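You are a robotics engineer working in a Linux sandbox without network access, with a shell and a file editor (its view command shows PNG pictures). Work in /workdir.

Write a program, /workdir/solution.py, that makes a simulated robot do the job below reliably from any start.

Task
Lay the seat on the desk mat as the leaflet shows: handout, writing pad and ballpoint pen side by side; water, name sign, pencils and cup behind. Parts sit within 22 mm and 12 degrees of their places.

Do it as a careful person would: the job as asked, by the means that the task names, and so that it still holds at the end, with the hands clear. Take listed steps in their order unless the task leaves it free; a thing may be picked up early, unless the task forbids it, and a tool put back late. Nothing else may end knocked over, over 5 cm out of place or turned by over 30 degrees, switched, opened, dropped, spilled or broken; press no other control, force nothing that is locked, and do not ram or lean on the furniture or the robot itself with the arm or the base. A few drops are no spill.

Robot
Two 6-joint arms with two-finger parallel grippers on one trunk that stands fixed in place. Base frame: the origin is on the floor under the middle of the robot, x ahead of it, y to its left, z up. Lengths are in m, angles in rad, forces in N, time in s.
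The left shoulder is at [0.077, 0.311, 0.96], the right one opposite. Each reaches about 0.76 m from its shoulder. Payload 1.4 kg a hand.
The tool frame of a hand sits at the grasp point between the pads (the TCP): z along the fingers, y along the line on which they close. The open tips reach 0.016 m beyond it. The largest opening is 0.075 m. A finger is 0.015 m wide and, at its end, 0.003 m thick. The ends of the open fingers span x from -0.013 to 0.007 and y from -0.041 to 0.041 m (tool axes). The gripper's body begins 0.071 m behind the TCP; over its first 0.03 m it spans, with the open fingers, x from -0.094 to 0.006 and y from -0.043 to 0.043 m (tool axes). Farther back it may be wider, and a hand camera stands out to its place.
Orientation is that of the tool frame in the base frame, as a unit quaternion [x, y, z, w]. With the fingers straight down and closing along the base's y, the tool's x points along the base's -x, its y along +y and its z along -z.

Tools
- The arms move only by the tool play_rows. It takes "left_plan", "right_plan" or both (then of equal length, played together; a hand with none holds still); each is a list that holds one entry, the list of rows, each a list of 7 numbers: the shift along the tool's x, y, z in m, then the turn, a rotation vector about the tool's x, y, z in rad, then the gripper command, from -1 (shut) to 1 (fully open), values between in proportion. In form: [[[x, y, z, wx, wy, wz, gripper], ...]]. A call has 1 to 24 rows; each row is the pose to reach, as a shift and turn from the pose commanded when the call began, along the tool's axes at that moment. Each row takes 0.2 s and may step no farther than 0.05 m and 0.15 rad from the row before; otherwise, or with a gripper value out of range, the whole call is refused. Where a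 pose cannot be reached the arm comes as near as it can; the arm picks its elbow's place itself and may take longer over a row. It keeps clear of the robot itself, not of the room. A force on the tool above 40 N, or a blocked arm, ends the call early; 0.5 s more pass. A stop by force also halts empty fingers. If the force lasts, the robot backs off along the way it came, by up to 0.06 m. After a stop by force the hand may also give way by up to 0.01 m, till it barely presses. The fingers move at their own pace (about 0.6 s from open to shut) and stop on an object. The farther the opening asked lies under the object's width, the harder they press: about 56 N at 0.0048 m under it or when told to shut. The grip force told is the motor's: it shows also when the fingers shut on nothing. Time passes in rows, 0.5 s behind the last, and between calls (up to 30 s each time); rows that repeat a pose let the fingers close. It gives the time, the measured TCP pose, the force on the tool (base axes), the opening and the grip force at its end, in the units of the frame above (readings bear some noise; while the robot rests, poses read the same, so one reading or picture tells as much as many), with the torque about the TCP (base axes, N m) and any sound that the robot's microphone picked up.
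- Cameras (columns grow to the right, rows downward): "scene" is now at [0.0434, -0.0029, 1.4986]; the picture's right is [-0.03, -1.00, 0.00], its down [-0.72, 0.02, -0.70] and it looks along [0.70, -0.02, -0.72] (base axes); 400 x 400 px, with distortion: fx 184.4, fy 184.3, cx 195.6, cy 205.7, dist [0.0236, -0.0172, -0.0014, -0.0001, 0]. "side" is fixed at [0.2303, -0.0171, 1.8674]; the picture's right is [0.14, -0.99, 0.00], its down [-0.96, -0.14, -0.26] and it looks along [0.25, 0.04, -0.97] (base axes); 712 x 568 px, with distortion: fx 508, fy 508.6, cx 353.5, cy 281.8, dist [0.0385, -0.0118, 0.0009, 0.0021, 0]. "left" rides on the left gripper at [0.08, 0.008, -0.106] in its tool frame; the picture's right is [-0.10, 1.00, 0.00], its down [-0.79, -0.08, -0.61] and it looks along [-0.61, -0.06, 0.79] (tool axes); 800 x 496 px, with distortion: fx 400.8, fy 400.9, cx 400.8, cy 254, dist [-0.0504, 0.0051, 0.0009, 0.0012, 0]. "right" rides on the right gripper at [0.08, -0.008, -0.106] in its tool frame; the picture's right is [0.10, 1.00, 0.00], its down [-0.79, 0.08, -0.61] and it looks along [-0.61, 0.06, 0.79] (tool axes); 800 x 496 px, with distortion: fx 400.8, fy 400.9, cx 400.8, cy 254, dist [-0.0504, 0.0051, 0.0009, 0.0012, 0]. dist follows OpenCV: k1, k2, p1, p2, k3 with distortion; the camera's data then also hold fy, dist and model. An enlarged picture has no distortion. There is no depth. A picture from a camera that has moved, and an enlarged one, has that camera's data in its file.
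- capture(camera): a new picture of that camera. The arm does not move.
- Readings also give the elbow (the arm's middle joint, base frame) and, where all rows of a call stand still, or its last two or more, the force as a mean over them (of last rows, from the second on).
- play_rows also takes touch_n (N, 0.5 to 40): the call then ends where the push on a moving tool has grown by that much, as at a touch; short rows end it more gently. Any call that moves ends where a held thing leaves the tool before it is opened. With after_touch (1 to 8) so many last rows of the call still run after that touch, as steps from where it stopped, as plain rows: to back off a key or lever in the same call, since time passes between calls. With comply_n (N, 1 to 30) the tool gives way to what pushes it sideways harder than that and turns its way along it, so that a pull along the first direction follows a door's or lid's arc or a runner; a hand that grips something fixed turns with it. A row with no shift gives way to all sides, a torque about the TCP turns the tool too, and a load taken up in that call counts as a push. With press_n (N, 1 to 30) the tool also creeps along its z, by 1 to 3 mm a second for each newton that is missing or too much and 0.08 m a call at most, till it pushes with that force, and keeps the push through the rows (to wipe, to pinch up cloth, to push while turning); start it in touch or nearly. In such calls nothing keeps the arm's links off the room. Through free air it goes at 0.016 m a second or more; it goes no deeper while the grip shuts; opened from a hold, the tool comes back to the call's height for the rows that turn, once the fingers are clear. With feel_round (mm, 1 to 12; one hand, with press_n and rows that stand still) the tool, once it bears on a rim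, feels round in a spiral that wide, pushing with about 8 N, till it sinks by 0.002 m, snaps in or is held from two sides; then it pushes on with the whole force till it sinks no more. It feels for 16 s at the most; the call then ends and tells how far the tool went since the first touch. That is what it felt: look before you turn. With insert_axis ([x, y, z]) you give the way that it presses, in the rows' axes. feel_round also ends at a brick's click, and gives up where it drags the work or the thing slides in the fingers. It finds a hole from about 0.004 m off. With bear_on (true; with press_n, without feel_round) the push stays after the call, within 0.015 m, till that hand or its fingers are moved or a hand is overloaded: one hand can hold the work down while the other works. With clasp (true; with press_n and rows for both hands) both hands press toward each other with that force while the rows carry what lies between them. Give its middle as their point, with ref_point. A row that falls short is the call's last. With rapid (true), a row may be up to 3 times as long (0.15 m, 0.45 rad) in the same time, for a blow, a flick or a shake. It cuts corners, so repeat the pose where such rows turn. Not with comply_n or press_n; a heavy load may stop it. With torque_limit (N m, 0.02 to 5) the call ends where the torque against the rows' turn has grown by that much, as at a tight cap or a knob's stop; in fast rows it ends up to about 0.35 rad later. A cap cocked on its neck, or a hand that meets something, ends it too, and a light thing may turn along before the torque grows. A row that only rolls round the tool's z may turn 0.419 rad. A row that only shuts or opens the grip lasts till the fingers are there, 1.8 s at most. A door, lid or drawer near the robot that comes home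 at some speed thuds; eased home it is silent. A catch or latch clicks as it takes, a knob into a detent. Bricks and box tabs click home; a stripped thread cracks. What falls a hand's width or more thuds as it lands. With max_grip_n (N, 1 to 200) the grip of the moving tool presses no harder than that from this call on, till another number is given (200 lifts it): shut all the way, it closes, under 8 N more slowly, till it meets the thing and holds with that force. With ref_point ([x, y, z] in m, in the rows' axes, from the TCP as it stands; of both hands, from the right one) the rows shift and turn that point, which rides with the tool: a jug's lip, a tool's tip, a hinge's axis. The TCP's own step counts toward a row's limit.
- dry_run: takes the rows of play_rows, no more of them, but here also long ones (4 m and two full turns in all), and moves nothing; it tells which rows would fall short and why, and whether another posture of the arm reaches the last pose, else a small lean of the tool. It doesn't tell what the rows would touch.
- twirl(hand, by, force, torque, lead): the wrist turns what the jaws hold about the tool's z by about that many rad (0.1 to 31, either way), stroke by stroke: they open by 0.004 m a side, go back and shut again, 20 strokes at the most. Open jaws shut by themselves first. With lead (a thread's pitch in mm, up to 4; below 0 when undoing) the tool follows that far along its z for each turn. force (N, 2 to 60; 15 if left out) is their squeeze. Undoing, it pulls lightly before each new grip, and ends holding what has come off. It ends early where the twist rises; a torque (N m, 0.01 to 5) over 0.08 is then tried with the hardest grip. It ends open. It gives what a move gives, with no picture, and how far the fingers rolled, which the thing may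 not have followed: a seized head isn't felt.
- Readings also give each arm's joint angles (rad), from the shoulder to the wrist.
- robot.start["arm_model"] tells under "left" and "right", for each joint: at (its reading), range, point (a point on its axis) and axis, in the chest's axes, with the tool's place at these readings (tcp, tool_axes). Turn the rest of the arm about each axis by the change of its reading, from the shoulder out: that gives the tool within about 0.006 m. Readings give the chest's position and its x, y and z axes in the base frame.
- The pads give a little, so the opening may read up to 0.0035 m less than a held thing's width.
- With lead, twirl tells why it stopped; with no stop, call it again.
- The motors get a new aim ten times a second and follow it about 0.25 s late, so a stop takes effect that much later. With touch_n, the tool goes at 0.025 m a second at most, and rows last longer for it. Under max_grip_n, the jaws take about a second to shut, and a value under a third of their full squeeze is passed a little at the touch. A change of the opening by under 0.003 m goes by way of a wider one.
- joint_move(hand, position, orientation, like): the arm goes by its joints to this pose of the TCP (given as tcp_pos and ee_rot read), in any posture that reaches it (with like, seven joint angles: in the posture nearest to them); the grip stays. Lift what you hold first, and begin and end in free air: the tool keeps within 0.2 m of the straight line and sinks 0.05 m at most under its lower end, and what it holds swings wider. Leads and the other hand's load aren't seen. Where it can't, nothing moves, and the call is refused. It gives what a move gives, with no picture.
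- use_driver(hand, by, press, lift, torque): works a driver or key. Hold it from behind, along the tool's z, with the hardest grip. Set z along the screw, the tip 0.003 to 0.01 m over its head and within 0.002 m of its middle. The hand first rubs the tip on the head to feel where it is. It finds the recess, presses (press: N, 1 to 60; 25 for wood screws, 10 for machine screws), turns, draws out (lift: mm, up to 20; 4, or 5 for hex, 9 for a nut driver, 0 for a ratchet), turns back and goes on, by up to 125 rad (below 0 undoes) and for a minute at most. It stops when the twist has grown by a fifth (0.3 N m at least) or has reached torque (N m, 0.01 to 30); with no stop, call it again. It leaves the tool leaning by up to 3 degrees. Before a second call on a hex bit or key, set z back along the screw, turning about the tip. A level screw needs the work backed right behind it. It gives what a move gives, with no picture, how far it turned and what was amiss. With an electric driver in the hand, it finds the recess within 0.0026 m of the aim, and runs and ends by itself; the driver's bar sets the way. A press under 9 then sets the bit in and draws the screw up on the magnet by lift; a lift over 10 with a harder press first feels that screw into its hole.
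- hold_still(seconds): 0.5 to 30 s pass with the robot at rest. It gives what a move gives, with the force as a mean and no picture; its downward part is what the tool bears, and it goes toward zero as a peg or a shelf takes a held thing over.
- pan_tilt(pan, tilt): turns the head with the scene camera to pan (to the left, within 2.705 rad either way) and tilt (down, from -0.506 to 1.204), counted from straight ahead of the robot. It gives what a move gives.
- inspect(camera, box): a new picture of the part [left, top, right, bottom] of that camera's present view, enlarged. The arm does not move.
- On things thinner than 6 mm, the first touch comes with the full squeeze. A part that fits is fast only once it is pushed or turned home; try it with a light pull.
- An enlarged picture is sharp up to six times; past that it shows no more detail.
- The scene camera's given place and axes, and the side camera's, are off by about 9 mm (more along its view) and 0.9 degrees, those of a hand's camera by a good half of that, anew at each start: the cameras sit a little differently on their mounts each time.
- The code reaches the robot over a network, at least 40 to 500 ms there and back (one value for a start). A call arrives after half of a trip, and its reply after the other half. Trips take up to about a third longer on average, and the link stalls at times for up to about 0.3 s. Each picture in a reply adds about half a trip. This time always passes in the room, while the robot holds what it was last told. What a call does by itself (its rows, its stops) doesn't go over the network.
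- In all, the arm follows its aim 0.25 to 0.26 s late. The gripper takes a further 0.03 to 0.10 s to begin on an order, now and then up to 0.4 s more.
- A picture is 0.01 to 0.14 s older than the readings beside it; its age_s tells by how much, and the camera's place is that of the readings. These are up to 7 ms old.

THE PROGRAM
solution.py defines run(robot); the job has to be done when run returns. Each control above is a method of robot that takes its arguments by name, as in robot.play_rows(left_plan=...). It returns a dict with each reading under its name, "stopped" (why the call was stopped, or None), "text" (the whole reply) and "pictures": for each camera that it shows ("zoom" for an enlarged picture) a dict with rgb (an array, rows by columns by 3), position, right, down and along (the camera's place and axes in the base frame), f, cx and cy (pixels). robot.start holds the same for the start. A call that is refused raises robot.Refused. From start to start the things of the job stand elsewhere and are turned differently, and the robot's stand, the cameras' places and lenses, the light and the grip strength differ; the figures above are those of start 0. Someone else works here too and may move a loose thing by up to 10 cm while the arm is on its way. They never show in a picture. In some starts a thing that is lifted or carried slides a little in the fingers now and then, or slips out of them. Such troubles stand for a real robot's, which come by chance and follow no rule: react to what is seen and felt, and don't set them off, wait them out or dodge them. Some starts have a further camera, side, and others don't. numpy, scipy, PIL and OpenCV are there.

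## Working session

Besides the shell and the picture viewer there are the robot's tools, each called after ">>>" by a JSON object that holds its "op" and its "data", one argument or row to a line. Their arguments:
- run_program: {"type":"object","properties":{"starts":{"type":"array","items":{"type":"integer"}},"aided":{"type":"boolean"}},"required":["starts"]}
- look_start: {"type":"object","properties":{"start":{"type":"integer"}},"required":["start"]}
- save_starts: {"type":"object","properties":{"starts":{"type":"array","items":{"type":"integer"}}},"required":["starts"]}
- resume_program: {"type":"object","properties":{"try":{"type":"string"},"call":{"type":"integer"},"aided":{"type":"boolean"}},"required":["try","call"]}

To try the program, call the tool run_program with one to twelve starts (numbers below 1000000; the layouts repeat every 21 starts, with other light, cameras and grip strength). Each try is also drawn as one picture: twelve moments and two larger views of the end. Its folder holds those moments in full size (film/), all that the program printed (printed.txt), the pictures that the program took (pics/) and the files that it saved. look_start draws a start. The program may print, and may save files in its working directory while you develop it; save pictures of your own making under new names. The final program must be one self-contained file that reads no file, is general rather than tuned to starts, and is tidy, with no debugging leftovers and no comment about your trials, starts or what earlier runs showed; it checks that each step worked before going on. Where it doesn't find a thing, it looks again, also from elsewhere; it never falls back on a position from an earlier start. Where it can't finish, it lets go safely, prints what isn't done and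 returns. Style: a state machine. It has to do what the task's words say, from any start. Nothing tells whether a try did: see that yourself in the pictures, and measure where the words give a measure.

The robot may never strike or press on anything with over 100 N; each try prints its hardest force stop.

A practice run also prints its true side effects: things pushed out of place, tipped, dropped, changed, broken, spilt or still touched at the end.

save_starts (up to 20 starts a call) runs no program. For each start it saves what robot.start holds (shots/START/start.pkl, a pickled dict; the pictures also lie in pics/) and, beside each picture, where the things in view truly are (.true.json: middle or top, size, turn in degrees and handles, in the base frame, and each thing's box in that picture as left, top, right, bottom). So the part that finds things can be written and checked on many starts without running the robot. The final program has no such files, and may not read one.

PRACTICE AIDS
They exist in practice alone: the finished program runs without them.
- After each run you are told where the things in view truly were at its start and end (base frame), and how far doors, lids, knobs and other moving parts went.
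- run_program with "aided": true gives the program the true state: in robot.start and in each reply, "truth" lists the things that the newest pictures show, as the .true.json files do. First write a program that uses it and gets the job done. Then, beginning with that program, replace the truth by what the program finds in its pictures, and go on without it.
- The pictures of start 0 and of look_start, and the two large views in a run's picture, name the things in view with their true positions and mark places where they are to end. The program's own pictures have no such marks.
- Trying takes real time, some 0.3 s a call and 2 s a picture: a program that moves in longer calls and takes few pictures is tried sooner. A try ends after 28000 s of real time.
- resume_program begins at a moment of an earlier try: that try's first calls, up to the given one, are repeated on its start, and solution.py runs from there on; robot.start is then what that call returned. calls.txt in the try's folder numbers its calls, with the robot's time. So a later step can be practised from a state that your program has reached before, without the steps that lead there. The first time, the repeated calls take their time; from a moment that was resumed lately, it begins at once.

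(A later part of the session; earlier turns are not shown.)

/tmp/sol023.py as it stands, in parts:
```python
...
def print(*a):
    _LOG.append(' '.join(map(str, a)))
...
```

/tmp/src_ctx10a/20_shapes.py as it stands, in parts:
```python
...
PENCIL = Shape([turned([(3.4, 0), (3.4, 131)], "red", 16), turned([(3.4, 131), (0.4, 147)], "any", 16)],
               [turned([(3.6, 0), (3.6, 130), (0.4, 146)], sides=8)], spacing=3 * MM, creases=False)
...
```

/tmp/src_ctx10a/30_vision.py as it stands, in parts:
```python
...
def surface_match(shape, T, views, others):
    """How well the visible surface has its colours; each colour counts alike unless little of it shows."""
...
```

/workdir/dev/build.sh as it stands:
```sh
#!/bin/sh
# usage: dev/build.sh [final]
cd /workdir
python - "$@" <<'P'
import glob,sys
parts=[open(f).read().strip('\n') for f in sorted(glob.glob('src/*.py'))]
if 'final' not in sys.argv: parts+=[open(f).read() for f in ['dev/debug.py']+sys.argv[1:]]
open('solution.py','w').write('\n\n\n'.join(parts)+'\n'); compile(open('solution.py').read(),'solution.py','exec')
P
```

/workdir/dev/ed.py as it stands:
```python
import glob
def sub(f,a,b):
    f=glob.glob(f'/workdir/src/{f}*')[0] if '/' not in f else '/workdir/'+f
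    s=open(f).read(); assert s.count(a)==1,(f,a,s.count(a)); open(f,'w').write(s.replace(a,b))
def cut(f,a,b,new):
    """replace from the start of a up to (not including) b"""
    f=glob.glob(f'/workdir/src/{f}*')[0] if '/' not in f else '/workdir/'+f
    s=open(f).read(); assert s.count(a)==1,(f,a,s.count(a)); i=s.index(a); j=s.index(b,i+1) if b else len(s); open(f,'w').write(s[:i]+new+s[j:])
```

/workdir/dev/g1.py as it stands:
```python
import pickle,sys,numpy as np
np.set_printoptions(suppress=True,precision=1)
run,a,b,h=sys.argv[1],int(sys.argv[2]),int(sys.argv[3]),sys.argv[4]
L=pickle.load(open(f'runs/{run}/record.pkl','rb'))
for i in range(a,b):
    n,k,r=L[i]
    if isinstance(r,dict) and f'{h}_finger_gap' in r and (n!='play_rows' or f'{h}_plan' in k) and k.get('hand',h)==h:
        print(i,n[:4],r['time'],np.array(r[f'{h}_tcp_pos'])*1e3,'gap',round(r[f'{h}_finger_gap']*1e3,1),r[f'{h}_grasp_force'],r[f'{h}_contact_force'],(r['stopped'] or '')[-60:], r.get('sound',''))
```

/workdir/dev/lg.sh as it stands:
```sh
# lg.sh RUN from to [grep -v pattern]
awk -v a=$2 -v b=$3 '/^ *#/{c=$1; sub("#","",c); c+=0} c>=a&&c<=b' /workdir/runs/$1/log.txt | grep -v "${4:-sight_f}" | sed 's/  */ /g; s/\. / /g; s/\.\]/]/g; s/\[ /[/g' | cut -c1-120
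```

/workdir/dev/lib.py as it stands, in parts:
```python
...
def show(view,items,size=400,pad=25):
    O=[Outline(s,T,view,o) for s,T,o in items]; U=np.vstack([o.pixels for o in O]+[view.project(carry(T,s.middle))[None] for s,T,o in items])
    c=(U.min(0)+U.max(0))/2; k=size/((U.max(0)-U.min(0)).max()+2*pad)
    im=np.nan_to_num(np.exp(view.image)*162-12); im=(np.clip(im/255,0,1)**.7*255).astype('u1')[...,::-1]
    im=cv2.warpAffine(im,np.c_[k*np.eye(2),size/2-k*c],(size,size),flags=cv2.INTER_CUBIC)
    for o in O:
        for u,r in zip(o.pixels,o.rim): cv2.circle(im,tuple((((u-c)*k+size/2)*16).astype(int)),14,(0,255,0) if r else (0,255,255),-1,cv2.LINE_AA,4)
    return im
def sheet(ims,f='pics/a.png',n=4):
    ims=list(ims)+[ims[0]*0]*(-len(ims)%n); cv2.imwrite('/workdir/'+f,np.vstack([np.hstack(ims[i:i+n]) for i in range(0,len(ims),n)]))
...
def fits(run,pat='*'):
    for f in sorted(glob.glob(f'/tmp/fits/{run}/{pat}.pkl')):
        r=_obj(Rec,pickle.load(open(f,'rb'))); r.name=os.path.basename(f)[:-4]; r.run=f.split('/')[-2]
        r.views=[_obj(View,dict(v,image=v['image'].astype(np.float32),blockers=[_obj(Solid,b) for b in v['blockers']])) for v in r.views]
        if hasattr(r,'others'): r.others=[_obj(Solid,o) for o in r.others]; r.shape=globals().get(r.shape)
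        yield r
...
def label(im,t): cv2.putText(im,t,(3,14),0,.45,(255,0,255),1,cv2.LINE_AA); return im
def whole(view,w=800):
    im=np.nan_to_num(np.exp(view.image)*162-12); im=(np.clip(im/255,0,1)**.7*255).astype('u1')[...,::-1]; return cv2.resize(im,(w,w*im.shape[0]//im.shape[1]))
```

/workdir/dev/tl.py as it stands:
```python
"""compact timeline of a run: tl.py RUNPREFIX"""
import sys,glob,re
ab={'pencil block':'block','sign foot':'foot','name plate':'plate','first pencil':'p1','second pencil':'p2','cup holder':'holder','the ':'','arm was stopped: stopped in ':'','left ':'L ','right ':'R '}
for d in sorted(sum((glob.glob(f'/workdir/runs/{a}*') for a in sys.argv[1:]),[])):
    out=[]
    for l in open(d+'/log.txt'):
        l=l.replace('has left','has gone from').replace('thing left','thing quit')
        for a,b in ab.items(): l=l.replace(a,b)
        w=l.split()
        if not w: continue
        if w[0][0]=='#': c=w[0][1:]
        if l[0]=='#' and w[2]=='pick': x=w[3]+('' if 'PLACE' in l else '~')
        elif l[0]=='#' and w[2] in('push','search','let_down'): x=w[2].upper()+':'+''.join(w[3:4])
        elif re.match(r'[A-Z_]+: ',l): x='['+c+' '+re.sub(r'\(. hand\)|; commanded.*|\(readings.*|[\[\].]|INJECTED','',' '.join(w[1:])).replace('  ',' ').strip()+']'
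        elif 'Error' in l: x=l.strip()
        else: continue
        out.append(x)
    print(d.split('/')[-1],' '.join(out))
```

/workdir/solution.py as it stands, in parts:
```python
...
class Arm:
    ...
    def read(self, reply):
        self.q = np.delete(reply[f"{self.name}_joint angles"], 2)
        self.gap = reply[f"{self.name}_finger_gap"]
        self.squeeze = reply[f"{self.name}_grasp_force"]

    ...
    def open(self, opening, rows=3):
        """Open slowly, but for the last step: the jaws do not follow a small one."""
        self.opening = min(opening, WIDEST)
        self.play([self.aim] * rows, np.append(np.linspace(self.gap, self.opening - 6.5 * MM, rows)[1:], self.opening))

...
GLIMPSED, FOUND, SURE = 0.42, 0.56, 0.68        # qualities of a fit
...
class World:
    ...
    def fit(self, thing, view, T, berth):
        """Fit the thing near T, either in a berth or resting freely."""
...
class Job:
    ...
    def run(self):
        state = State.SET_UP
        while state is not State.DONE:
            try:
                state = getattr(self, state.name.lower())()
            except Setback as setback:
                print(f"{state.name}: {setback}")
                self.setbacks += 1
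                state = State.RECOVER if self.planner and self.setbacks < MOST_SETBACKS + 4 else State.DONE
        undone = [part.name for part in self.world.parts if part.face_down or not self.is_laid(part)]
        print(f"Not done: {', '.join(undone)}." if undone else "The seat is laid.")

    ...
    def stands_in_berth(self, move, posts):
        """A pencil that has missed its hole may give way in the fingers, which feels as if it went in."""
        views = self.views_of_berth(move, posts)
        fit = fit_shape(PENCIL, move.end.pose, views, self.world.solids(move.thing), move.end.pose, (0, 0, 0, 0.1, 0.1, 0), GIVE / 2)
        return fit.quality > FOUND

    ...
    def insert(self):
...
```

>>> {"op": "run_program", "data": {
  "starts": [242,243,244,245,246,247,248,249,250,251,252,253]
}}

```text
start 242: the program ran to its end; ended at 899 s after 600 calls; force stops 0; side effects: none; picture: runs/035_start242/film.png
truly, at the start (base frame, m): handout booklet middle [0.448, -0.185, 0.832], turned 96.0 degrees; blank writing pad middle [0.448, -0.23, 0.832], turned 99.0 degrees; ballpoint pen middle [0.584, 0.421, 0.77], turned 90.0 degrees; sign foot middle [0.553, 0.336, 0.766], turned -105.0 degrees; name plate middle [0.448, -0.275, 0.798], turned 0.0 degrees; sealed water bottle middle [0.541, -0.46, 0.817], turned -68.0 degrees; pencil block middle [0.632, -0.122, 0.77], turned 44.0 degrees; pencil middle [0.356, -0.335, 0.831], turned -90.0 degrees; pencil middle [0.392, -0.335, 0.831], turned -90.0 degrees; cup holder middle [0.539, 0.091, 0.771], turned 148.0 degrees; guest cup middle [0.456, 0.403, 0.793], turned 66.0 degrees; desk mat middle [0.505, 0.075, 0.751], turned -90.0 degrees; paper sorter middle [0.448, -0.265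, 0.771], turned -90.0 degrees; serving board middle [0.505, 0.38, 0.758], turned -90.0 degrees
truly, at the end (base frame, m): handout booklet middle [0.467, 0.183, 0.755], turned -91.0 degrees; blank writing pad middle [0.468, 0.015, 0.756], turned -90.0 degrees; ballpoint pen middle [0.461, -0.096, 0.76], turned 89.0 degrees; sign foot middle [0.628, 0.131, 0.764], turned 90.0 degrees; name plate middle [0.625, 0.136, 0.801], turned 90.0 degrees; sealed water bottle middle [0.618, 0.25, 0.82], turned 7.0 degrees; pencil block middle [0.619, 0.002, 0.77], turned -90.0 degrees; pencil middle [0.622, 0.015, 0.832], turned 0.0 degrees; pencil middle [0.619, -0.015, 0.832], turned 30.0 degrees; cup holder middle [0.625, -0.088, 0.771], turned -92.0 degrees; guest cup middle [0.627, -0.074, 0.795], turned 108.0 degrees
truly, parts that move: head chair seat turns from 0 (shut) to 90 (open) degrees: 0 at the start, 0 to 0 on the way, 0 at the end
0 setbacks; The seat is laid.

start 243: the program ran to its end; ended at 913 s after 604 calls; force stops 0; side effects: none; picture: runs/035_start243/film.png
truly, at the start (base frame, m): handout booklet middle [0.398, -0.185, 0.832], turned 96.0 degrees; blank writing pad middle [0.398, -0.23, 0.832], turned 99.0 degrees; ballpoint pen middle [0.534, 0.421, 0.77], turned 90.0 degrees; sign foot middle [0.582, 0.274, 0.765], turned 103.0 degrees; name plate middle [0.398, -0.275, 0.798], turned 0.0 degrees; sealed water bottle middle [0.328, -0.43, 0.817], turned 58.0 degrees; pencil block middle [0.387, -0.15, 0.769], turned -1.0 degrees; pencil middle [0.306, -0.335, 0.831], turned -90.0 degrees; pencil middle [0.342, -0.335, 0.831], turned -90.0 degrees; cup holder middle [0.296, 0.246, 0.771], turned 161.0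 degrees; guest cup middle [0.4, 0.394, 0.793], turned 139.0 degrees; desk mat middle [0.455, 0.075, 0.751], turned -90.0 degrees; paper sorter middle [0.398, -0.265, 0.771], turned -90.0 degrees; serving board middle [0.455, 0.38, 0.758], turned -90.0 degrees
truly, at the end (base frame, m): handout booklet middle [0.417, 0.192, 0.755], turned -90.0 degrees; blank writing pad middle [0.419, 0.014, 0.756], turned -89.0 degrees; ballpoint pen middle [0.418, -0.097, 0.758], turned -89.0 degrees; sign foot middle [0.576, 0.13, 0.764], turned 90.0 degrees; name plate middle [0.576, 0.13, 0.801], turned 90.0 degrees; sealed water bottle middle [0.573, 0.249, 0.82], turned 88.0 degrees; pencil block middle [0.584, -0.001, 0.77], turned 89.0 degrees; pencil middle [0.583, -0.015, 0.832], turned -45.0 degrees; pencil middle [0.584, 0.016, 0.832], turned -31.0 degrees; cup holder middle [0.572, -0.086, 0.771], turned -90.0 degrees; guest cup middle [0.571, -0.073, 0.795], turned 175.0 degrees; serving board middle [0.455, 0.38, 0.758], turned -90.0 degrees
truly, parts that move: head chair seat turns from 0 (shut) to 90 (open) degrees: 0 at the start, 0 to 0 on the way, 0 at the end
1 setbacks; The seat is laid.

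start 244: the program ran to its end; ended at 1128 s after 640 calls; force stops 0; side effects: none; picture: runs/035_start244/film.png
truly, at the start (base frame, m): handout booklet middle [0.398, -0.285, 0.832], turned 96.0 degrees; blank writing pad middle [0.398, -0.33, 0.832], turned 99.0 degrees; ballpoint pen middle [0.535, 0.348, 0.77], turned 98.0 degrees; sign foot middle [0.43, 0.071, 0.764], turned -106.0 degrees; name plate middle [0.398, -0.375, 0.798], turned 0.0 degrees; sealed water bottle middle [0.495, -0.507, 0.817], turned 180.0 degrees; pencil block middle [0.571, -0.23, 0.77], turned 48.0 degrees; pencil middle [0.306, -0.435, 0.831], turned -90.0 degrees; pencil middle [0.342, -0.435, 0.831], turned -90.0 degrees; cup holder middle [0.599, 0.092, 0.771], turned -65.0 degrees; guest cup middle [0.339, 0.278, 0.793], turned -82.0 degrees; serving board middle [0.463, 0.296, 0.758], turned -82.0 degrees; paper sorter middle [0.398, -0.365, 0.771], turned -90.0 degrees
truly, at the end (base frame, m): handout booklet middle [0.417, 0.089, 0.755], turned -90.0 degrees; blank writing pad middle [0.419, -0.086, 0.756], turned -90.0 degrees; ballpoint pen middle [0.403, -0.197, 0.76], turned 89.0 degrees; sign foot middle [0.567, 0.033, 0.764], turned -94.0 degrees; name plate middle [0.566, 0.031, 0.801], turned 86.0 degrees; sealed water bottle middle [0.567, 0.143, 0.82], turned -90.0 degrees; pencil block middle [0.569, -0.098, 0.77], turned 92.0 degrees; pencil middle [0.567, -0.084, 0.832], turned -119.0 degrees; pencil middle [0.569, -0.111, 0.832], turned 17.0 degrees; cup holder middle [0.575, -0.188, 0.771], turned -90.0 degrees; guest cup middle [0.574, -0.173, 0.795], turned -97.0 degrees; paper sorter middle [0.398, -0.365, 0.771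], turned -90.0 degrees
truly, parts that move: head chair seat turns from 0 (shut) to 90 (open) degrees: 0 at the start, 0 to 0 on the way, 0 at the end
1 setbacks; The seat is laid.

start 245: the program ran to its end; ended at 1139 s after 617 calls; force stops 0; side effects: none; picture: runs/035_start245/film.png
truly, at the start (base frame, m): handout booklet middle [0.453, -0.241, 0.832], turned 98.0 degrees; blank writing pad middle [0.455, -0.286, 0.832], turned 101.0 degrees; ballpoint pen middle [0.584, 0.371, 0.77], turned 90.0 degrees; sign foot middle [0.636, 0.284, 0.766], turned 76.0 degrees; name plate middle [0.457, -0.331, 0.798], turned 2.0 degrees; sealed water bottle middle [0.501, -0.148, 0.82], turned -142.0 degrees; pencil block middle [0.634, -0.199, 0.769], turned -76.0 degrees; pencil middle [0.367, -0.394, 0.831], turned -88.0 degrees; pencil middle [0.403, -0.393, 0.831], turned -88.0 degrees; cup holder middle [0.427, 0.222, 0.771], turned 172.0 degrees; guest cup middle [0.414, 0.318, 0.793], turned -84.0 degrees; paper sorter middle [0.456, -0.321, 0.771], turned -88.0 degrees; serving board middle [0.505, 0.33, 0.758], turned -90.0 degrees
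truly, at the end (base frame, m): handout booklet middle [0.469, 0.148, 0.755], turned -89.0 degrees; blank writing pad middle [0.467, -0.026, 0.756], turned -91.0 degrees; ballpoint pen middle [0.459, -0.151, 0.76], turned 90.0 degrees; sign foot middle [0.622, 0.081, 0.764], turned 95.0 degrees; name plate middle [0.621, 0.093, 0.801], turned 96.0 degrees; sealed water bottle middle [0.615, 0.202, 0.82], turned -113.0 degrees; pencil block middle [0.618, -0.042, 0.77], turned -89.0 degrees; pencil middle [0.617, -0.028, 0.832], turned -89.0 degrees; pencil middle [0.618, -0.055, 0.832], turned -44.0 degrees; cup holder middle [0.625, -0.138, 0.771], turned -92.0 degrees; guest cup middle [0.625, -0.124, 0.795], turned -130.0 degrees
truly, parts that move: head chair seat turns from 0 (shut) to 90 (open) degrees: 0 at the start, 0 to 0 on the way, 0 at the end
0 setbacks; The seat is laid.

start 246: the program ran to its end; ended at 1094 s after 596 calls; force stops 0; side effects: none; picture: runs/035_start246/film.png
truly, at the start (base frame, m): handout booklet middle [0.341, -0.307, 0.832], turned 103.0 degrees; blank writing pad middle [0.345, -0.352, 0.832], turned 103.0 degrees; ballpoint pen middle [0.51, 0.346, 0.77], turned 89.0 degrees; sign foot middle [0.297, 0.129, 0.764], turned 59.0 degrees; name plate middle [0.348, -0.397, 0.798], turned 5.0 degrees; sealed water bottle middle [0.444, -0.156, 0.82], turned -161.0 degrees; pencil block middle [0.248, -0.16, 0.77], turned 9.0 degrees; pencil middle [0.262, -0.465, 0.831], turned -85.0 degrees; pencil middle [0.298, -0.462, 0.831], turned -85.0 degrees; cup holder middle [0.445, 0.236, 0.772], turned 36.0 degrees; guest cup middle [0.305, 0.308, 0.793], turned -91.0 degrees; serving board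 middle [0.43, 0.306, 0.758], turned -91.0 degrees; paper sorter middle [0.347, -0.387, 0.771], turned -85.0 degrees; desk mat middle [0.405, -0.025, 0.751], turned -90.0 degrees
truly, at the end (base frame, m): handout booklet middle [0.366, 0.087, 0.755], turned -91.0 degrees; blank writing pad middle [0.366, -0.086, 0.756], turned -90.0 degrees; ballpoint pen middle [0.359, -0.199, 0.76], turned 90.0 degrees; sign foot middle [0.525, 0.033, 0.764], turned 91.0 degrees; name plate middle [0.523, 0.033, 0.801], turned 91.0 degrees; sealed water bottle middle [0.522, 0.148, 0.82], turned -110.0 degrees; pencil block middle [0.525, -0.094, 0.77], turned -90.0 degrees; pencil middle [0.524, -0.08, 0.832], turned -134.0 degrees; pencil middle [0.528, -0.105, 0.832], turned 29.0 degrees; cup holder middle [0.521, -0.194, 0.771], turned -91.0 degrees; guest cup middle [0.521, -0.179, 0.795], turned -138.0 degrees; paper sorter middle [0.347, -0.387, 0.771], turned -85.0 degrees
truly, parts that move: head chair seat turns from 0 (shut) to 90 (open) degrees: 0 at the start, 0 to 0 on the way, 0 at the end
0 setbacks; The seat is laid.

start 247: the program ran to its end; ended at 973 s after 512 calls; force stops 0; side effects: none; picture: runs/035_start247/film.png
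truly, at the start (base frame, m): handout booklet middle [0.391, -0.302, 0.832], turned 96.0 degrees; blank writing pad middle [0.391, -0.347, 0.832], turned 98.0 degrees; ballpoint pen middle [0.55, 0.346, 0.77], turned 87.0 degrees; sign foot middle [0.482, 0.123, 0.764], turned 39.0 degrees; name plate middle [0.39, -0.392, 0.798], turned -1.0 degrees; sealed water bottle middle [0.579, -0.115, 0.82], turned -82.0 degrees; pencil block middle [0.399, -0.565, 0.767], turned -36.0 degrees; pencil middle [0.298, -0.451, 0.831], turned -91.0 degrees; pencil middle [0.334, -0.452, 0.831], turned -91.0 degrees; cup holder middle [0.617, 0.159, 0.772], turned -147.0 degrees; guest cup middle [0.354, 0.302, 0.793], turned -146.0 degrees; paper sorter middle [0.39, -0.382, 0.771], turned -91.0 degrees; serving board middle [0.469, 0.309, 0.758], turned -93.0 degrees; desk mat middle [0.455, -0.025, 0.751], turned -90.0 degrees; chart handout middle [0.685, -0.386, 0.75], its own corners [[0.531, -0.289, 0.75], [0.542, -0.499, 0.75], [0.839, -0.483, 0.75], [0.828, -0.273, 0.75]], 100% lying open; chart handout middle [0.688, -0.393, 0.751], its own corners [[0.542, -0.284, 0.751], [0.537, -0.494, 0.751], [0.834, -0.502, 0.751], [0.839, -0.292, 0.751]], 100% lying open
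truly, at the end (base frame, m): handout booklet middle [0.417, 0.089, 0.755], turned -91.0 degrees; blank writing pad middle [0.417, -0.085, 0.756], turned -90.0 degrees; ballpoint pen middle [0.412, -0.2, 0.76], turned 90.0 degrees; sign foot middle [0.563, 0.032, 0.764], turned -96.0 degrees; name plate middle [0.561, 0.04, 0.801], turned 84.0 degrees; sealed water bottle middle [0.567, 0.152, 0.82], turned -52.0 degrees; pencil block middle [0.568, -0.099, 0.77], turned -90.0 degrees; pencil middle [0.567, -0.113, 0.832], turned -105.0 degrees; pencil middle [0.568, -0.086, 0.832], turned -45.0 degrees; cup holder middle [0.575, -0.185, 0.771], turned -90.0 degrees; guest cup middle [0.574, -0.172, 0.795], turned -176.0 degrees; paper sorter middle [0.39, -0.382, 0.771], turned -91.0 degrees
truly, parts that move: head chair seat turns from 0 (shut) to 90 (open) degrees: 0 at the start, 0 to 0 on the way, 0 at the end
0 setbacks; The seat is laid.

start 248: the program ran to its end; ended at 1028 s after 607 calls; force stops 0; side effects: none; picture: runs/035_start248/film.png
truly, at the start (base frame, m): handout booklet middle [0.448, -0.235, 0.832], turned 96.0 degrees; blank writing pad middle [0.448, -0.28, 0.832], turned 99.0 degrees; ballpoint pen middle [0.578, 0.376, 0.77], turned 93.0 degrees; sign foot middle [0.497, 0.168, 0.764], turned -155.0 degrees; name plate middle [0.448, -0.325, 0.798], turned 0.0 degrees; sealed water bottle middle [0.54, -0.195, 0.819], turned 109.0 degrees; pencil block middle [0.621, -0.356, 0.77], turned -63.0 degrees; pencil middle [0.356, -0.385, 0.831], turned -90.0 degrees; pencil middle [0.392, -0.385, 0.831], turned -90.0 degrees; cup holder middle [0.654, 0.174, 0.771], turned -121.0 degrees; guest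 cup middle [0.363, 0.335, 0.793], turned -46.0 degrees; serving board middle [0.501, 0.331, 0.758], turned -87.0 degrees; paper sorter middle [0.448, -0.315, 0.771], turned -90.0 degrees
truly, at the end (base frame, m): handout booklet middle [0.468, 0.138, 0.755], turned -90.0 degrees; blank writing pad middle [0.468, -0.033, 0.756], turned -90.0 degrees; ballpoint pen middle [0.454, -0.149, 0.76], turned 90.0 degrees; sign foot middle [0.627, 0.083, 0.764], turned 90.0 degrees; name plate middle [0.627, 0.084, 0.801], turned 90.0 degrees; sealed water bottle middle [0.618, 0.205, 0.82], turned 141.0 degrees; pencil block middle [0.617, -0.047, 0.77], turned -90.0 degrees; pencil middle [0.617, -0.061, 0.832], turned -60.0 degrees; pencil middle [0.616, -0.034, 0.832], turned 30.0 degrees; cup holder middle [0.624, -0.137, 0.771], turned -91.0 degrees; guest cup middle [0.622, -0.123, 0.795], turned -32.0 degrees
truly, parts that move: head chair seat turns from 0 (shut) to 90 (open) degrees: 0 at the start, 0 to 0 on the way, 0 at the end
0 setbacks; The seat is laid.

start 249: the program ran to its end; ended at 835 s after 578 calls; force stops 0; side effects: none; picture: runs/035_start249/film.png
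truly, at the start (base frame, m): handout booklet middle [0.461, -0.259, 0.832], turned 89.0 degrees; blank writing pad middle [0.455, -0.303, 0.832], turned 91.0 degrees; ballpoint pen middle [0.602, 0.387, 0.77], turned 90.0 degrees; sign foot middle [0.611, 0.181, 0.764], turned -159.0 degrees; name plate middle [0.449, -0.348, 0.798], turned -8.0 degrees; sealed water bottle middle [0.594, -0.093, 0.82], turned -121.0 degrees; pencil block middle [0.541, -0.164, 0.77], turned -169.0 degrees; pencil middle [0.35, -0.395, 0.831], turned -98.0 degrees; pencil middle [0.386, -0.4, 0.831], turned -98.0 degrees; cup holder middle [0.492, 0.157, 0.771], turned 78.0 degrees; guest cup middle [0.398, 0.344, 0.793], turned -90.0 degrees; paper sorter middle [0.451, -0.338, 0.771], turned -98.0 degrees; serving board middle [0.523, 0.345, 0.758], turned -90.0 degrees
truly, at the end (base frame, m): handout booklet middle [0.467, 0.138, 0.755], turned -91.0 degrees; blank writing pad middle [0.468, -0.036, 0.756], turned -91.0 degrees; ballpoint pen middle [0.462, -0.139, 0.76], turned 94.0 degrees; sign foot middle [0.615, 0.084, 0.764], turned 94.0 degrees; name plate middle [0.615, 0.085, 0.801], turned 94.0 degrees; sealed water bottle middle [0.622, 0.2, 0.82], turned -106.0 degrees; pencil block middle [0.624, -0.049, 0.77], turned 91.0 degrees; pencil middle [0.62, -0.038, 0.832], turned -1.0 degrees; pencil middle [0.624, -0.063, 0.832], turned 46.0 degrees; cup holder middle [0.624, -0.142, 0.771], turned -90.0 degrees; guest cup middle [0.622, -0.127, 0.795], turned -123.0 degrees
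truly, parts that move: head chair seat turns from 0 (shut) to 90 (open) degrees: 0 at the start, 0 to 0 on the way, 0 at the end
0 setbacks; The seat is laid.

start 250: the program ran to its end; ended at 950 s after 597 calls; force stops 0; side effects: none; picture: runs/035_start250/film.png
truly, at the start (base frame, m): handout booklet middle [0.398, -0.285, 0.832], turned 96.0 degrees; blank writing pad middle [0.398, -0.33, 0.832], turned 99.0 degrees; ballpoint pen middle [0.522, 0.351, 0.77], turned 98.0 degrees; sign foot middle [0.371, 0.086, 0.764], turned -19.0 degrees; name plate middle [0.398, -0.375, 0.798], turned 0.0 degrees; sealed water bottle middle [0.47, -0.517, 0.817], turned -163.0 degrees; pencil block middle [0.613, -0.214, 0.77], turned 156.0 degrees; pencil middle [0.306, -0.435, 0.831], turned -90.0 degrees; pencil middle [0.342, -0.435, 0.831], turned -90.0 degrees; cup holder middle [0.514, 0.18, 0.771], turned 97.0 degrees; guest cup middle [0.364, 0.301, 0.793], turned -17.0 degrees; paper sorter middle [0.398, -0.365, 0.771], turned -90.0 degrees; desk mat middle [0.455, -0.025, 0.751], turned -90.0 degrees; serving board middle [0.449, 0.299, 0.758], turned -82.0 degrees
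truly, at the end (base frame, m): handout booklet middle [0.417, 0.089, 0.755], turned -90.0 degrees; blank writing pad middle [0.417, -0.087, 0.756], turned -91.0 degrees; ballpoint pen middle [0.417, -0.197, 0.76], turned 90.0 degrees; sign foot middle [0.57, 0.028, 0.764], turned 87.0 degrees; name plate middle [0.568, 0.025, 0.801], turned 87.0 degrees; sealed water bottle middle [0.567, 0.144, 0.82], turned -117.0 degrees; pencil block middle [0.576, -0.095, 0.77], turned -91.0 degrees; pencil middle [0.575, -0.109, 0.832], turned -105.0 degrees; pencil middle [0.576, -0.081, 0.832], turned -45.0 degrees; cup holder middle [0.573, -0.184, 0.771], turned -90.0 degrees; guest cup middle [0.571, -0.172, 0.795], turned -16.0 degrees; paper sorter middle [0.398, -0.365, 0.771], turned -90.0 degrees
truly, parts that move: head chair seat turns from 0 (shut) to 90 (open) degrees: 0 at the start, 0 to 0 on the way, 0 at the end
1 setbacks; The seat is laid.

start 251: the program ran to its end; ended at 806 s after 562 calls; force stops 0; side effects: none; picture: runs/035_start251/film.png
truly, at the start (base frame, m): handout booklet middle [0.448, -0.235, 0.832], turned 96.0 degrees; blank writing pad middle [0.448, -0.28, 0.832], turned 99.0 degrees; ballpoint pen middle [0.584, 0.371, 0.77], turned 90.0 degrees; sign foot middle [0.529, 0.227, 0.765], turned -118.0 degrees; name plate middle [0.448, -0.325, 0.798], turned 0.0 degrees; sealed water bottle middle [0.514, -0.477, 0.817], turned 21.0 degrees; pencil block middle [0.354, -0.175, 0.77], turned 19.0 degrees; pencil middle [0.356, -0.385, 0.831], turned -90.0 degrees; pencil middle [0.392, -0.385, 0.831], turned -90.0 degrees; cup holder middle [0.393, 0.243, 0.771], turned 169.0 degrees; guest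 cup middle [0.38, 0.33, 0.793], turned -90.0 degrees; paper sorter middle [0.448, -0.315, 0.771], turned -90.0 degrees; serving board middle [0.505, 0.33, 0.758], turned -90.0 degrees
truly, at the end (base frame, m): handout booklet middle [0.466, 0.138, 0.755], turned -90.0 degrees; blank writing pad middle [0.467, -0.036, 0.756], turned -90.0 degrees; ballpoint pen middle [0.457, -0.144, 0.76], turned 90.0 degrees; sign foot middle [0.617, 0.083, 0.764], turned 94.0 degrees; name plate middle [0.614, 0.082, 0.801], turned 94.0 degrees; sealed water bottle middle [0.623, 0.198, 0.82], turned 66.0 degrees; pencil block middle [0.623, -0.053, 0.77], turned 90.0 degrees; pencil middle [0.622, -0.038, 0.832], turned 16.0 degrees; pencil middle [0.624, -0.07, 0.832], turned -45.0 degrees; cup holder middle [0.625, -0.135, 0.771], turned -91.0 degrees; guest cup middle [0.623, -0.12, 0.795], turned -74.0 degrees
truly, parts that move: head chair seat turns from 0 (shut) to 90 (open) degrees: 0 at the start, 0 to 0 on the way, 0 at the end
0 setbacks; The seat is laid.

start 252: the program ran to its end; ended at 871 s after 619 calls; force stops 0; side effects: none; picture: runs/035_start252/film.png
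truly, at the start (base frame, m): handout booklet middle [0.514, -0.186, 0.832], turned 94.0 degrees; blank writing pad middle [0.512, -0.231, 0.832], turned 97.0 degrees; ballpoint pen middle [0.642, 0.435, 0.77], turned 93.0 degrees; sign foot middle [0.564, 0.235, 0.764], turned 90.0 degrees; name plate middle [0.511, -0.276, 0.798], turned -2.0 degrees; sealed water bottle middle [0.511, -0.446, 0.817], turned 98.0 degrees; pencil block middle [0.5, -0.063, 0.77], turned -33.0 degrees; pencil middle [0.416, -0.333, 0.831], turned -92.0 degrees; pencil middle [0.452, -0.334, 0.831], turned -92.0 degrees; cup holder middle [0.477, 0.127, 0.771], turned 113.0 degrees; guest cup middle [0.389, 0.383, 0.792], turned -102.0 degrees; desk mat middle [0.555, 0.075, 0.751], turned -90.0 degrees; paper sorter middle [0.511, -0.266, 0.771], turned -92.0 degrees; serving board middle [0.565, 0.389, 0.758], turned -87.0 degrees
truly, at the end (base frame, m): handout booklet middle [0.519, 0.19, 0.755], turned -90.0 degrees; blank writing pad middle [0.519, 0.016, 0.756], turned -90.0 degrees; ballpoint pen middle [0.516, -0.097, 0.76], turned 90.0 degrees; sign foot middle [0.676, 0.134, 0.764], turned 90.0 degrees; name plate middle [0.676, 0.135, 0.801], turned 90.0 degrees; sealed water bottle middle [0.665, 0.252, 0.82], turned 159.0 degrees; pencil block middle [0.674, 0.008, 0.77], turned -90.0 degrees; pencil middle [0.677, -0.002, 0.832], turned -13.0 degrees; pencil middle [0.674, 0.022, 0.832], turned -44.0 degrees; cup holder middle [0.668, -0.086, 0.771], turned -88.0 degrees; guest cup middle [0.668, -0.074, 0.795], turned 173.0 degrees
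truly, parts that move: head chair seat turns from 0 (shut) to 90 (open) degrees: 0 at the start, 0 to 0 on the way, 0 at the end
0 setbacks; The seat is laid.

start 253: the program ran to its end; ended at 874 s after 623 calls; force stops 0; side effects: none; picture: runs/035_start253/film.png
truly, at the start (base frame, m): handout booklet middle [0.386, -0.246, 0.832], turned 102.0 degrees; blank writing pad middle [0.39, -0.291, 0.832], turned 104.0 degrees; ballpoint pen middle [0.553, 0.38, 0.77], turned 92.0 degrees; sign foot middle [0.51, 0.249, 0.763], turned -177.0 degrees; name plate middle [0.395, -0.336, 0.798], turned 6.0 degrees; sealed water bottle middle [0.564, -0.115, 0.82], turned -5.0 degrees; pencil block middle [0.457, -0.119, 0.77], turned -91.0 degrees; pencil middle [0.309, -0.405, 0.831], turned -84.0 degrees; pencil middle [0.345, -0.401, 0.831], turned -84.0 degrees; cup holder middle [0.502, 0.164, 0.771], turned -86.0 degrees; guest cup middle [0.298, 0.354, 0.792], turned 169.0 degrees; paper sorter middle [0.394, -0.326, 0.771], turned -84.0 degrees; serving board middle [0.475, 0.337, 0.758], turned -88.0 degrees; desk mat middle [0.455, 0.025, 0.751], turned -90.0 degrees; chart handout middle [0.685, -0.336, 0.75], its own corners [[0.531, -0.239, 0.75], [0.542, -0.449, 0.75], [0.839, -0.433, 0.75], [0.828, -0.223, 0.75]], 100% lying open; chart handout middle [0.688, -0.343, 0.751], its own corners [[0.542, -0.234, 0.751], [0.537, -0.444, 0.751], [0.834, -0.452, 0.751], [0.839, -0.242, 0.751]], 100% lying open
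truly, at the end (base frame, m): handout booklet middle [0.407, 0.126, 0.755], turned -89.0 degrees; blank writing pad middle [0.415, -0.036, 0.756], turned -90.0 degrees; ballpoint pen middle [0.412, -0.15, 0.76], turned 90.0 degrees; sign foot middle [0.574, 0.081, 0.764], turned 90.0 degrees; name plate middle [0.571, 0.083, 0.801], turned 90.0 degrees; sealed water bottle middle [0.568, 0.201, 0.82], turned 25.0 degrees; pencil block middle [0.576, -0.046, 0.77], turned 91.0 degrees; pencil middle [0.575, -0.032, 0.832], turned -89.0 degrees; pencil middle [0.575, -0.06, 0.832], turned -45.0 degrees; cup holder middle [0.574, -0.137, 0.771], turned -91.0 degrees; guest cup middle [0.573, -0.121, 0.795], turned 96.0 degrees; paper sorter middle [0.394, -0.326, 0.771], turned -85.0 degrees
truly, parts that move: head chair seat turns from 0 (shut) to 90 (open) degrees: 0 at the start, 0 to 0 on the way, 0 at the end
1 setbacks; The seat is laid.
```

```bash
cd /workdir && python dev/tl.py 035_start243 035_start244 035_start245 035_start250 035_start253 | cut -c1-260; sh dev/lg.sh 035_start243 150 330 'fit_freely\|withdraw\|look\|HANDOUT\|PAD' | grep -A22 "pick pen" | head -40; python dev/rp.py 035_start243; ls /tmp/fits/035_start243 | grep survey | tr '\n' ' '
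```

```text
035_start243 holder~ handout pad pen foot plate~ plate bottle bottle block [354 L row 13 : held thing quit tool] block pen p1 p2 holder cup
035_start244 foot~ handout pad pen holder~ foot plate bottle block p1 p2 [523 p2 does not go into block] holder cup
035_start245 holder~ handout pad bottle~ cup~ pen PUSH:foot foot plate~ plate bottle block p1 p2 holder cup
035_start250 foot~ holder~ handout pad cup~ pen pen foot [284 R row 5 : held thing quit tool] foot plate bottle block p1 p2 holder~ holder cup
035_start253 block~ holder~ handout [170 R row 14 : held thing quit tool] PUSH:handout PUSH:handout pad pen foot plate PUSH:foot bottle block p1 p2 holder cup
#187 t283 pick pen left h0t15>h-0t15 PLACE [9 346 19]>[-111 -170 9]
 #190 sight PEN 97/85/90 1 1 0 0 0 0
 #190 sight PEN 97/85/90 1 1 0 0 0 0
#195 t305 carry gap 10.2
 #198 fit_held PEN 95/61/67 1 0 -2 0 1 0
#198 t311 set_down 
#215 t323 choose off [3 2 0] False
#215 t323 pick sign foot left h103t19>h90t20 PLACE [127 199 4]>[120 55 3]
 #218 sight FOOT 96/95/100 1 0 0 0 0 0
 #218 sight FOOT 98/95/100 1 1 -1 0 0 0
#223 t347 carry gap 35.7
 #226 fit_held FOOT 100/85/82 2 0 0 0 0 0
#226 t350 set_down 
#243 t361 choose off [1 0 -0] False
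#243 t361 pick name plate right h-0t30>h90t30 AIR [-58 -350 8]>[-89 -120 150]
 #246 sight PLATE 94/49/58 -2 -3 0 0 0 0
 #246 sight PLATE 87/62/55 -1 -10 3 0 0 0
#251 t384 carry gap 2.4
 #253 fit_held PLATE 100/88/89 0 0 -3 0 0 0
#253 t389 hand_over 
#253 t389 pick name plate left h-90t60>h-90t60 PLACE [-89 -123 152]>[121 55 11]
 #256 sight PLATE 100/88/60 1 0 0 0 0 0
 #256 sight PLATE 99/88/65 1 0 0 0 0 0
035_start243 605 of 605 same
0024_001_survey.pkl 0099_052_survey.pkl 0129_056_survey.pkl 0158_060_survey.pkl 0187_064_survey.pkl 0215_072_survey.pkl 0243_080_survey.pkl 0287_095_survey.pkl 0317_103_survey.pkl 0345_111_survey.pkl 0374_118_survey.pkl 0403_126_survey.pkl 0432_134_survey.pkl 0490_216_survey.pkl 0537_289_survey.pkl 0566_345_survey.pkl 0605_361_survey.pkl 
```

```bash
cd /workdir && cat > dev/v11.py <<'P'
from lib import *
ims=[]
for c in sys.argv[2:]:
  for r in fits('*'+sys.argv[1],c+'*survey'): ims.append(label(whole(r.views[0],740),r.name))
sheet(ims,n=2)
P
python dev/v11.py 243 0374 0605; sh dev/lg.sh 035_start244 470 545 'fit_freely\|withdraw\|look\|sight' | head -40;  python dev/g1.py 035_start244 518 535 right;  python dev/g1.py 035_start244 518 535 left
```

```text
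 #472 fit_held PENCIL 97/73/76 -1 -1 0 0 0 0
 lag enter -0.4 0.2 0.2
 lag enter -0.2 -0.1 1.7
 lag enter -0.2 -0.4 1.5
 #483 stands_in_berth PENCIL 80/29/49 0 0 0 0 0 0
 lag insert -0.2 -0.4 1.5
 #492 fit_held PENCIL 99/67/74 1 0 0 0 0 0
 lag enter -0.6 0.3 1.2
 lag enter -1.0 0.1 0.3
 lag enter -0.5 -0.4 0.4
 #503 stands_in_berth PENCIL 78/40/48 0 0 0 0 0 0
 lag insert -0.5 -0.4 0.4
 #512 fit_held PENCIL 98/66/77 0 0 1 0 0 0
 lag enter 0.1 0.5 0.7
 lag enter -0.6 -0.8 -0.2
 lag enter -0.4 -0.2 -0.4
 #523 stands_in_berth PENCIL 77/34/52 -1 0 0 0 1 0
 lag insert -0.4 -0.2 -0.4
INSERT: the second pencil does not go into the pencil block
#524 t940 recover 
#540 t951 redirect 
#540 t951 carry gap 6.4
#541 t965 insert 
518 hold 930.8 [568.1 -81.6 835.6] gap 6.4 40.7 [0.3, 0.3, 0.8]  
521 hold 936.8 [568.  -81.6 835.5] gap 6.4 40.2 [0.2, 0.3, -0.2]  
523 play 940.5 [567.2 -82.3 867.7] gap 6.4 40.4 [0.7, 0.3, -2.6]  
524 hold 941.8 [567.2 -82.3 867.7] gap 6.4 40.3 [0.5, -0.4, -1.8]  
525 hold 943.1 [567.3 -82.3 867.8] gap 6.4 40.8 [-0.1, 0.3, -3.0]  
527 play 946.3 [566.8 -84.  917.4] gap 6.4 41.0 [-3.0, -2.1, -1.2]  
528 join 947.3 [566.8 -84.  917.7] gap 6.4 40.1 [-0.6, -1.6, -0.9]  
518 hold 930.8 [550.4 163.2 974.9] gap 0.1 19.0 [-1.0, -0.3, 0.3]  
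520 play 935.5 [387.4  86.8 975.7] gap 0.1 19.2 [-2.9, 1.7, -2.5]  
521 hold 936.8 [387.4  86.8 975.9] gap 0.1 18.7 [0.3, -0.7, -1.1]  
524 hold 941.8 [387.5  86.7 976. ] gap 0.1 19.3 [0.2, -0.4, -0.3]  
525 hold 943.1 [387.5  86.7 976.1] gap 0.1 19.1 [0.5, -0.4, 0.4]  
526 join 944.1 [387.9  86.6 975.6] gap 0.1 18.6 [0.5, 1.3, 0.3]  
529 play 951.4 [ 144.7  555.2 1019.7] gap 0.1 19.1 [0.3, 1.1, -0.5]  
```

View /workdir/pics/a.png

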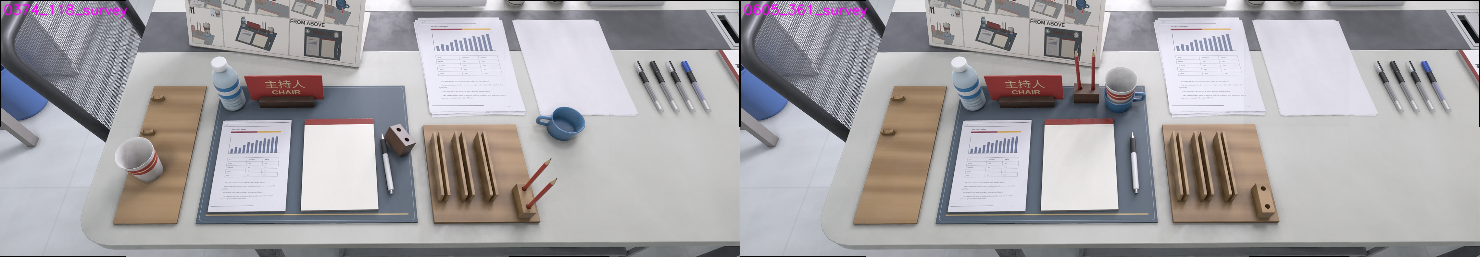

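```bash
cd /workdir && python dev/rp.py 035_start244; cat > dev/v12.py <<'P'
from lib import *
ims=[]
for r in fits('035_start244','*stands_in*'):
  print(r.name,[round(surface_match(PENCIL,r.pose,[v],r.others),2) for v in r.views])
  if r.name[:4] in ('0483',):
    for v in r.views: ims.append(label(show(v,[(PENCIL,r.pose,r.others)],370,30),r.name))
sheet(ims)
P
python dev/v12.py; grep -h stands_in runs/03[245]_start*/log.txt | awk '{print $4}' | tr '\n' ' '
```

```text
035_start244 641 of 641 same
0395_198_stands_in_berth_PENCIL [0.36, 0.5, 0.5, 0.33]
0443_223_stands_in_berth_PENCIL [0.14, 0.47, 0.6]
0463_241_stands_in_berth_PENCIL [0.12, 0.54, 0.65]
0483_259_stands_in_berth_PENCIL [0.09, 0.48, 0.42]
0503_277_stands_in_berth_PENCIL [0.13, 0.52, 0.65]
0523_295_stands_in_berth_PENCIL [0.1, 0.43, 0.71]
0562_366_stands_in_berth_PENCIL [0.51, 0.52, 0.62]
95/60/35 98/66/47 96/56/51 96/75/41 100/75/34 72/63/25 96/49/44 99/68/48 93/51/40 95/55/52 97/66/37 95/45/28 83/66/60 100/77/40 98/62/39 98/71/34 94/67/38 99/61/54 98/63/46 98/71/34 75/63/41 99/63/45 94/63/40 82/37/47 94/43/47 95/59/36 100/71/39 98/58/39 93/54/34 99/56/36 100/77/33 94/45/59 95/59/49 91/55/51 95/74/39 97/61/32 95/58/37 97/49/43 99/67/44 90/49/50 93/36/43 82/62/51 98/75/34 95/67/57 99/71/33 94/62/30 95/57/46 98/62/58 99/74/34 96/57/37 97/55/41 98/79/43 96/57/41 96/36/61 80/35/50 81/37/50 80/29/49 78/40/48 77/34/52 96/53/51 98/69/45 98/72/32 97/52/58 91/76/35 99/73/41 97/43/35 93/53/43 97/79/36 91/52/39 98/65/43 96/65/33 93/68/49 91/51/48 97/75/35 98/57/39 98/60/39 100/83/36 99/85/35 
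```

View /workdir/pics/a.png

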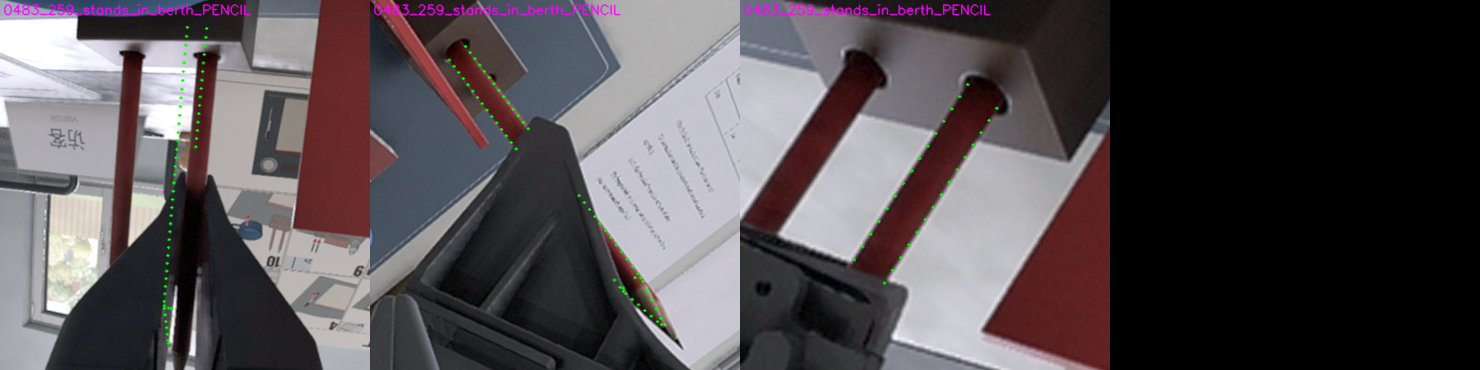

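```bash
cd /workdir && grep stands_in runs/0[0-3]*_start*/log.txt | awk '{split($5,a,"/"); q=a[1]/100*sqrt(a[2]/100)*(a[3]<25?a[3]/25:1); if(q<0.57) print substr($1,6,12),$2,$5}' | tr '\n' ';'
```

```text
021_start159 #2149 59/77/27;021_start162 #698 50/41/69;021_start162 #718 67/60/67;021_start162 #738 59/30/69;023_start171 #429 90/40/49;026_start181 #451 78/34/45;026_start181 #471 78/36/44;026_start181 #491 77/38/44;032_start202 #445 82/37/47;034_start237 #729 93/36/43;035_start244 #443 80/35/50;035_start244 #463 81/37/50;035_start244 #483 80/29/49;035_start244 #503 78/40/48;035_start244 #523 77/34/52;
```

```bash
cd /workdir && (python dev/rp.py 026_start181 & python dev/rp.py 032_start202; wait); cat > dev/v12.py <<'P'
from lib import *
ims=[]
for run,c in (('026_start181','0451'),('032_start202','0445')):
 for r in fits(run,c+'*stands_in*'):
  print(r.name,[round(surface_match(PENCIL,r.pose,[v],r.others),2) for v in r.views])
  ims+=[label(show(v,[(PENCIL,r.pose,r.others)],300,30),r.name) for v in r.views]; ims+=[ims[0]*0]*(-len(ims)%4)
sheet(ims)
P
python dev/v12.py
```

```text
026_start181 598 of 598 same
032_start202 547 of 547 same
0451_571_stands_in_berth_PENCIL [0.17, 0.47, 0.58]
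0445_777_stands_in_berth_PENCIL [0.34, 0.3, 0.49]
```

View /workdir/pics/a.png

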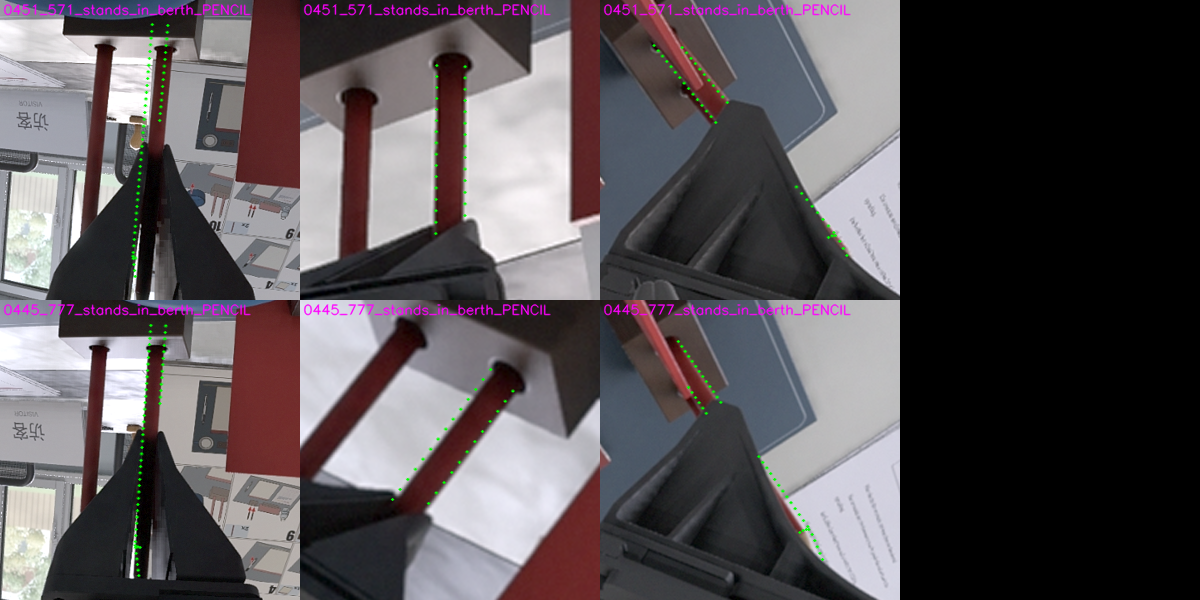

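```bash
cd /workdir && python - <<'P'
import sys; sys.path.insert(0,'dev')
from ed import *
sub('80','GIVE / 2)\n        return fit.quality > FOUND','GIVE / 2)\n        return fit.edges > 0.7 and fit.quality > GLIMPSED')
sub('80','            except Setback as setback:\n','            except (Setback, ValueError, IndexError) as setback:    # the latter two: nothing to fit or to choose from\n')
P
sh dev/build.sh final && cp -r src /tmp/src_ctx10b && wc solution.py && (python -m pyflakes solution.py 2>&1 | head); grep -n -i "open(\|pickle\|truth\|debug\|TODO\|start [0-9]\|trial\|print(" solution.py | grep -v "arm.open\|def open"; awk 'length>135' solution.py | wc -l; python - <<'P'
import ast,re,collections
s=open('/workdir/solution.py').read(); t=ast.parse(s)
names=[n.name for n in ast.walk(t) if isinstance(n,(ast.FunctionDef,ast.ClassDef))]+[x.id for n in t.body if isinstance(n,ast.Assign) for y in n.targets for x in ast.walk(y) if isinstance(x,ast.Name)]
names+=[a.asname or a.name for n in t.body if isinstance(n,(ast.Import,ast.ImportFrom)) for a in n.names]
print('used once:',[n for n in names if len(re.findall(r'\b'+n+r'\b',s))<2])
P
grep -n "#" solution.py | grep -v "# ----" | sed 's/.*# //' | cut -c1-130
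```

```text
  2350  14876 123324 solution.py
python3.13: No module named pyflakes
1992:                print(f"{state.name}: {setback}")
1996:        print(f"Not done: {', '.join(undone)}." if undone else "The seat is laid.")
3
used once: ['set_up', 'calibrate', 'pick', 'lay', 'hand_over', 'withdraw', 'recover', 'redirect', 'let_down']
Ranges of brightness, red over green and blue over green: logarithms, relative to the table.
share of the visible outline that lies on an edge of the picture
share of the visible surface that has the right colour
share of the edges that nothing hides
share of the visible outline beyond which the thing's colour goes on
only its end tells where it is along its length
without the mat's thin light seam, which would pass for its edge
a lag that only contact explains
a grip force that free jaws do not read
a soft thing that yields may be told as one that leaves the fingers
the first time round only finds the camera's colour cast
the mat, the supports' bases and flat sheets are lower than this
qualities of a fit
from one side, a standing pencil looks much like a lying one
where it belongs on the mat ...
... or the berths that it belongs in
how far the jaws may shut on it
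turns about its own z that leave it the same
The arms keep out of the room behind the mat, where the leaflet leans, off the rest of the table, and beyond its end.
the arm that brings the thing, where the other one takes it over
how far a thing may have slid in the fingers
how far a held thing may be from where the arm's readings put it
the last approach was broken off, so the next one rests on a second look
the latter two: nothing to fit or to choose from
the picture tells well only where it is between the jaws
```

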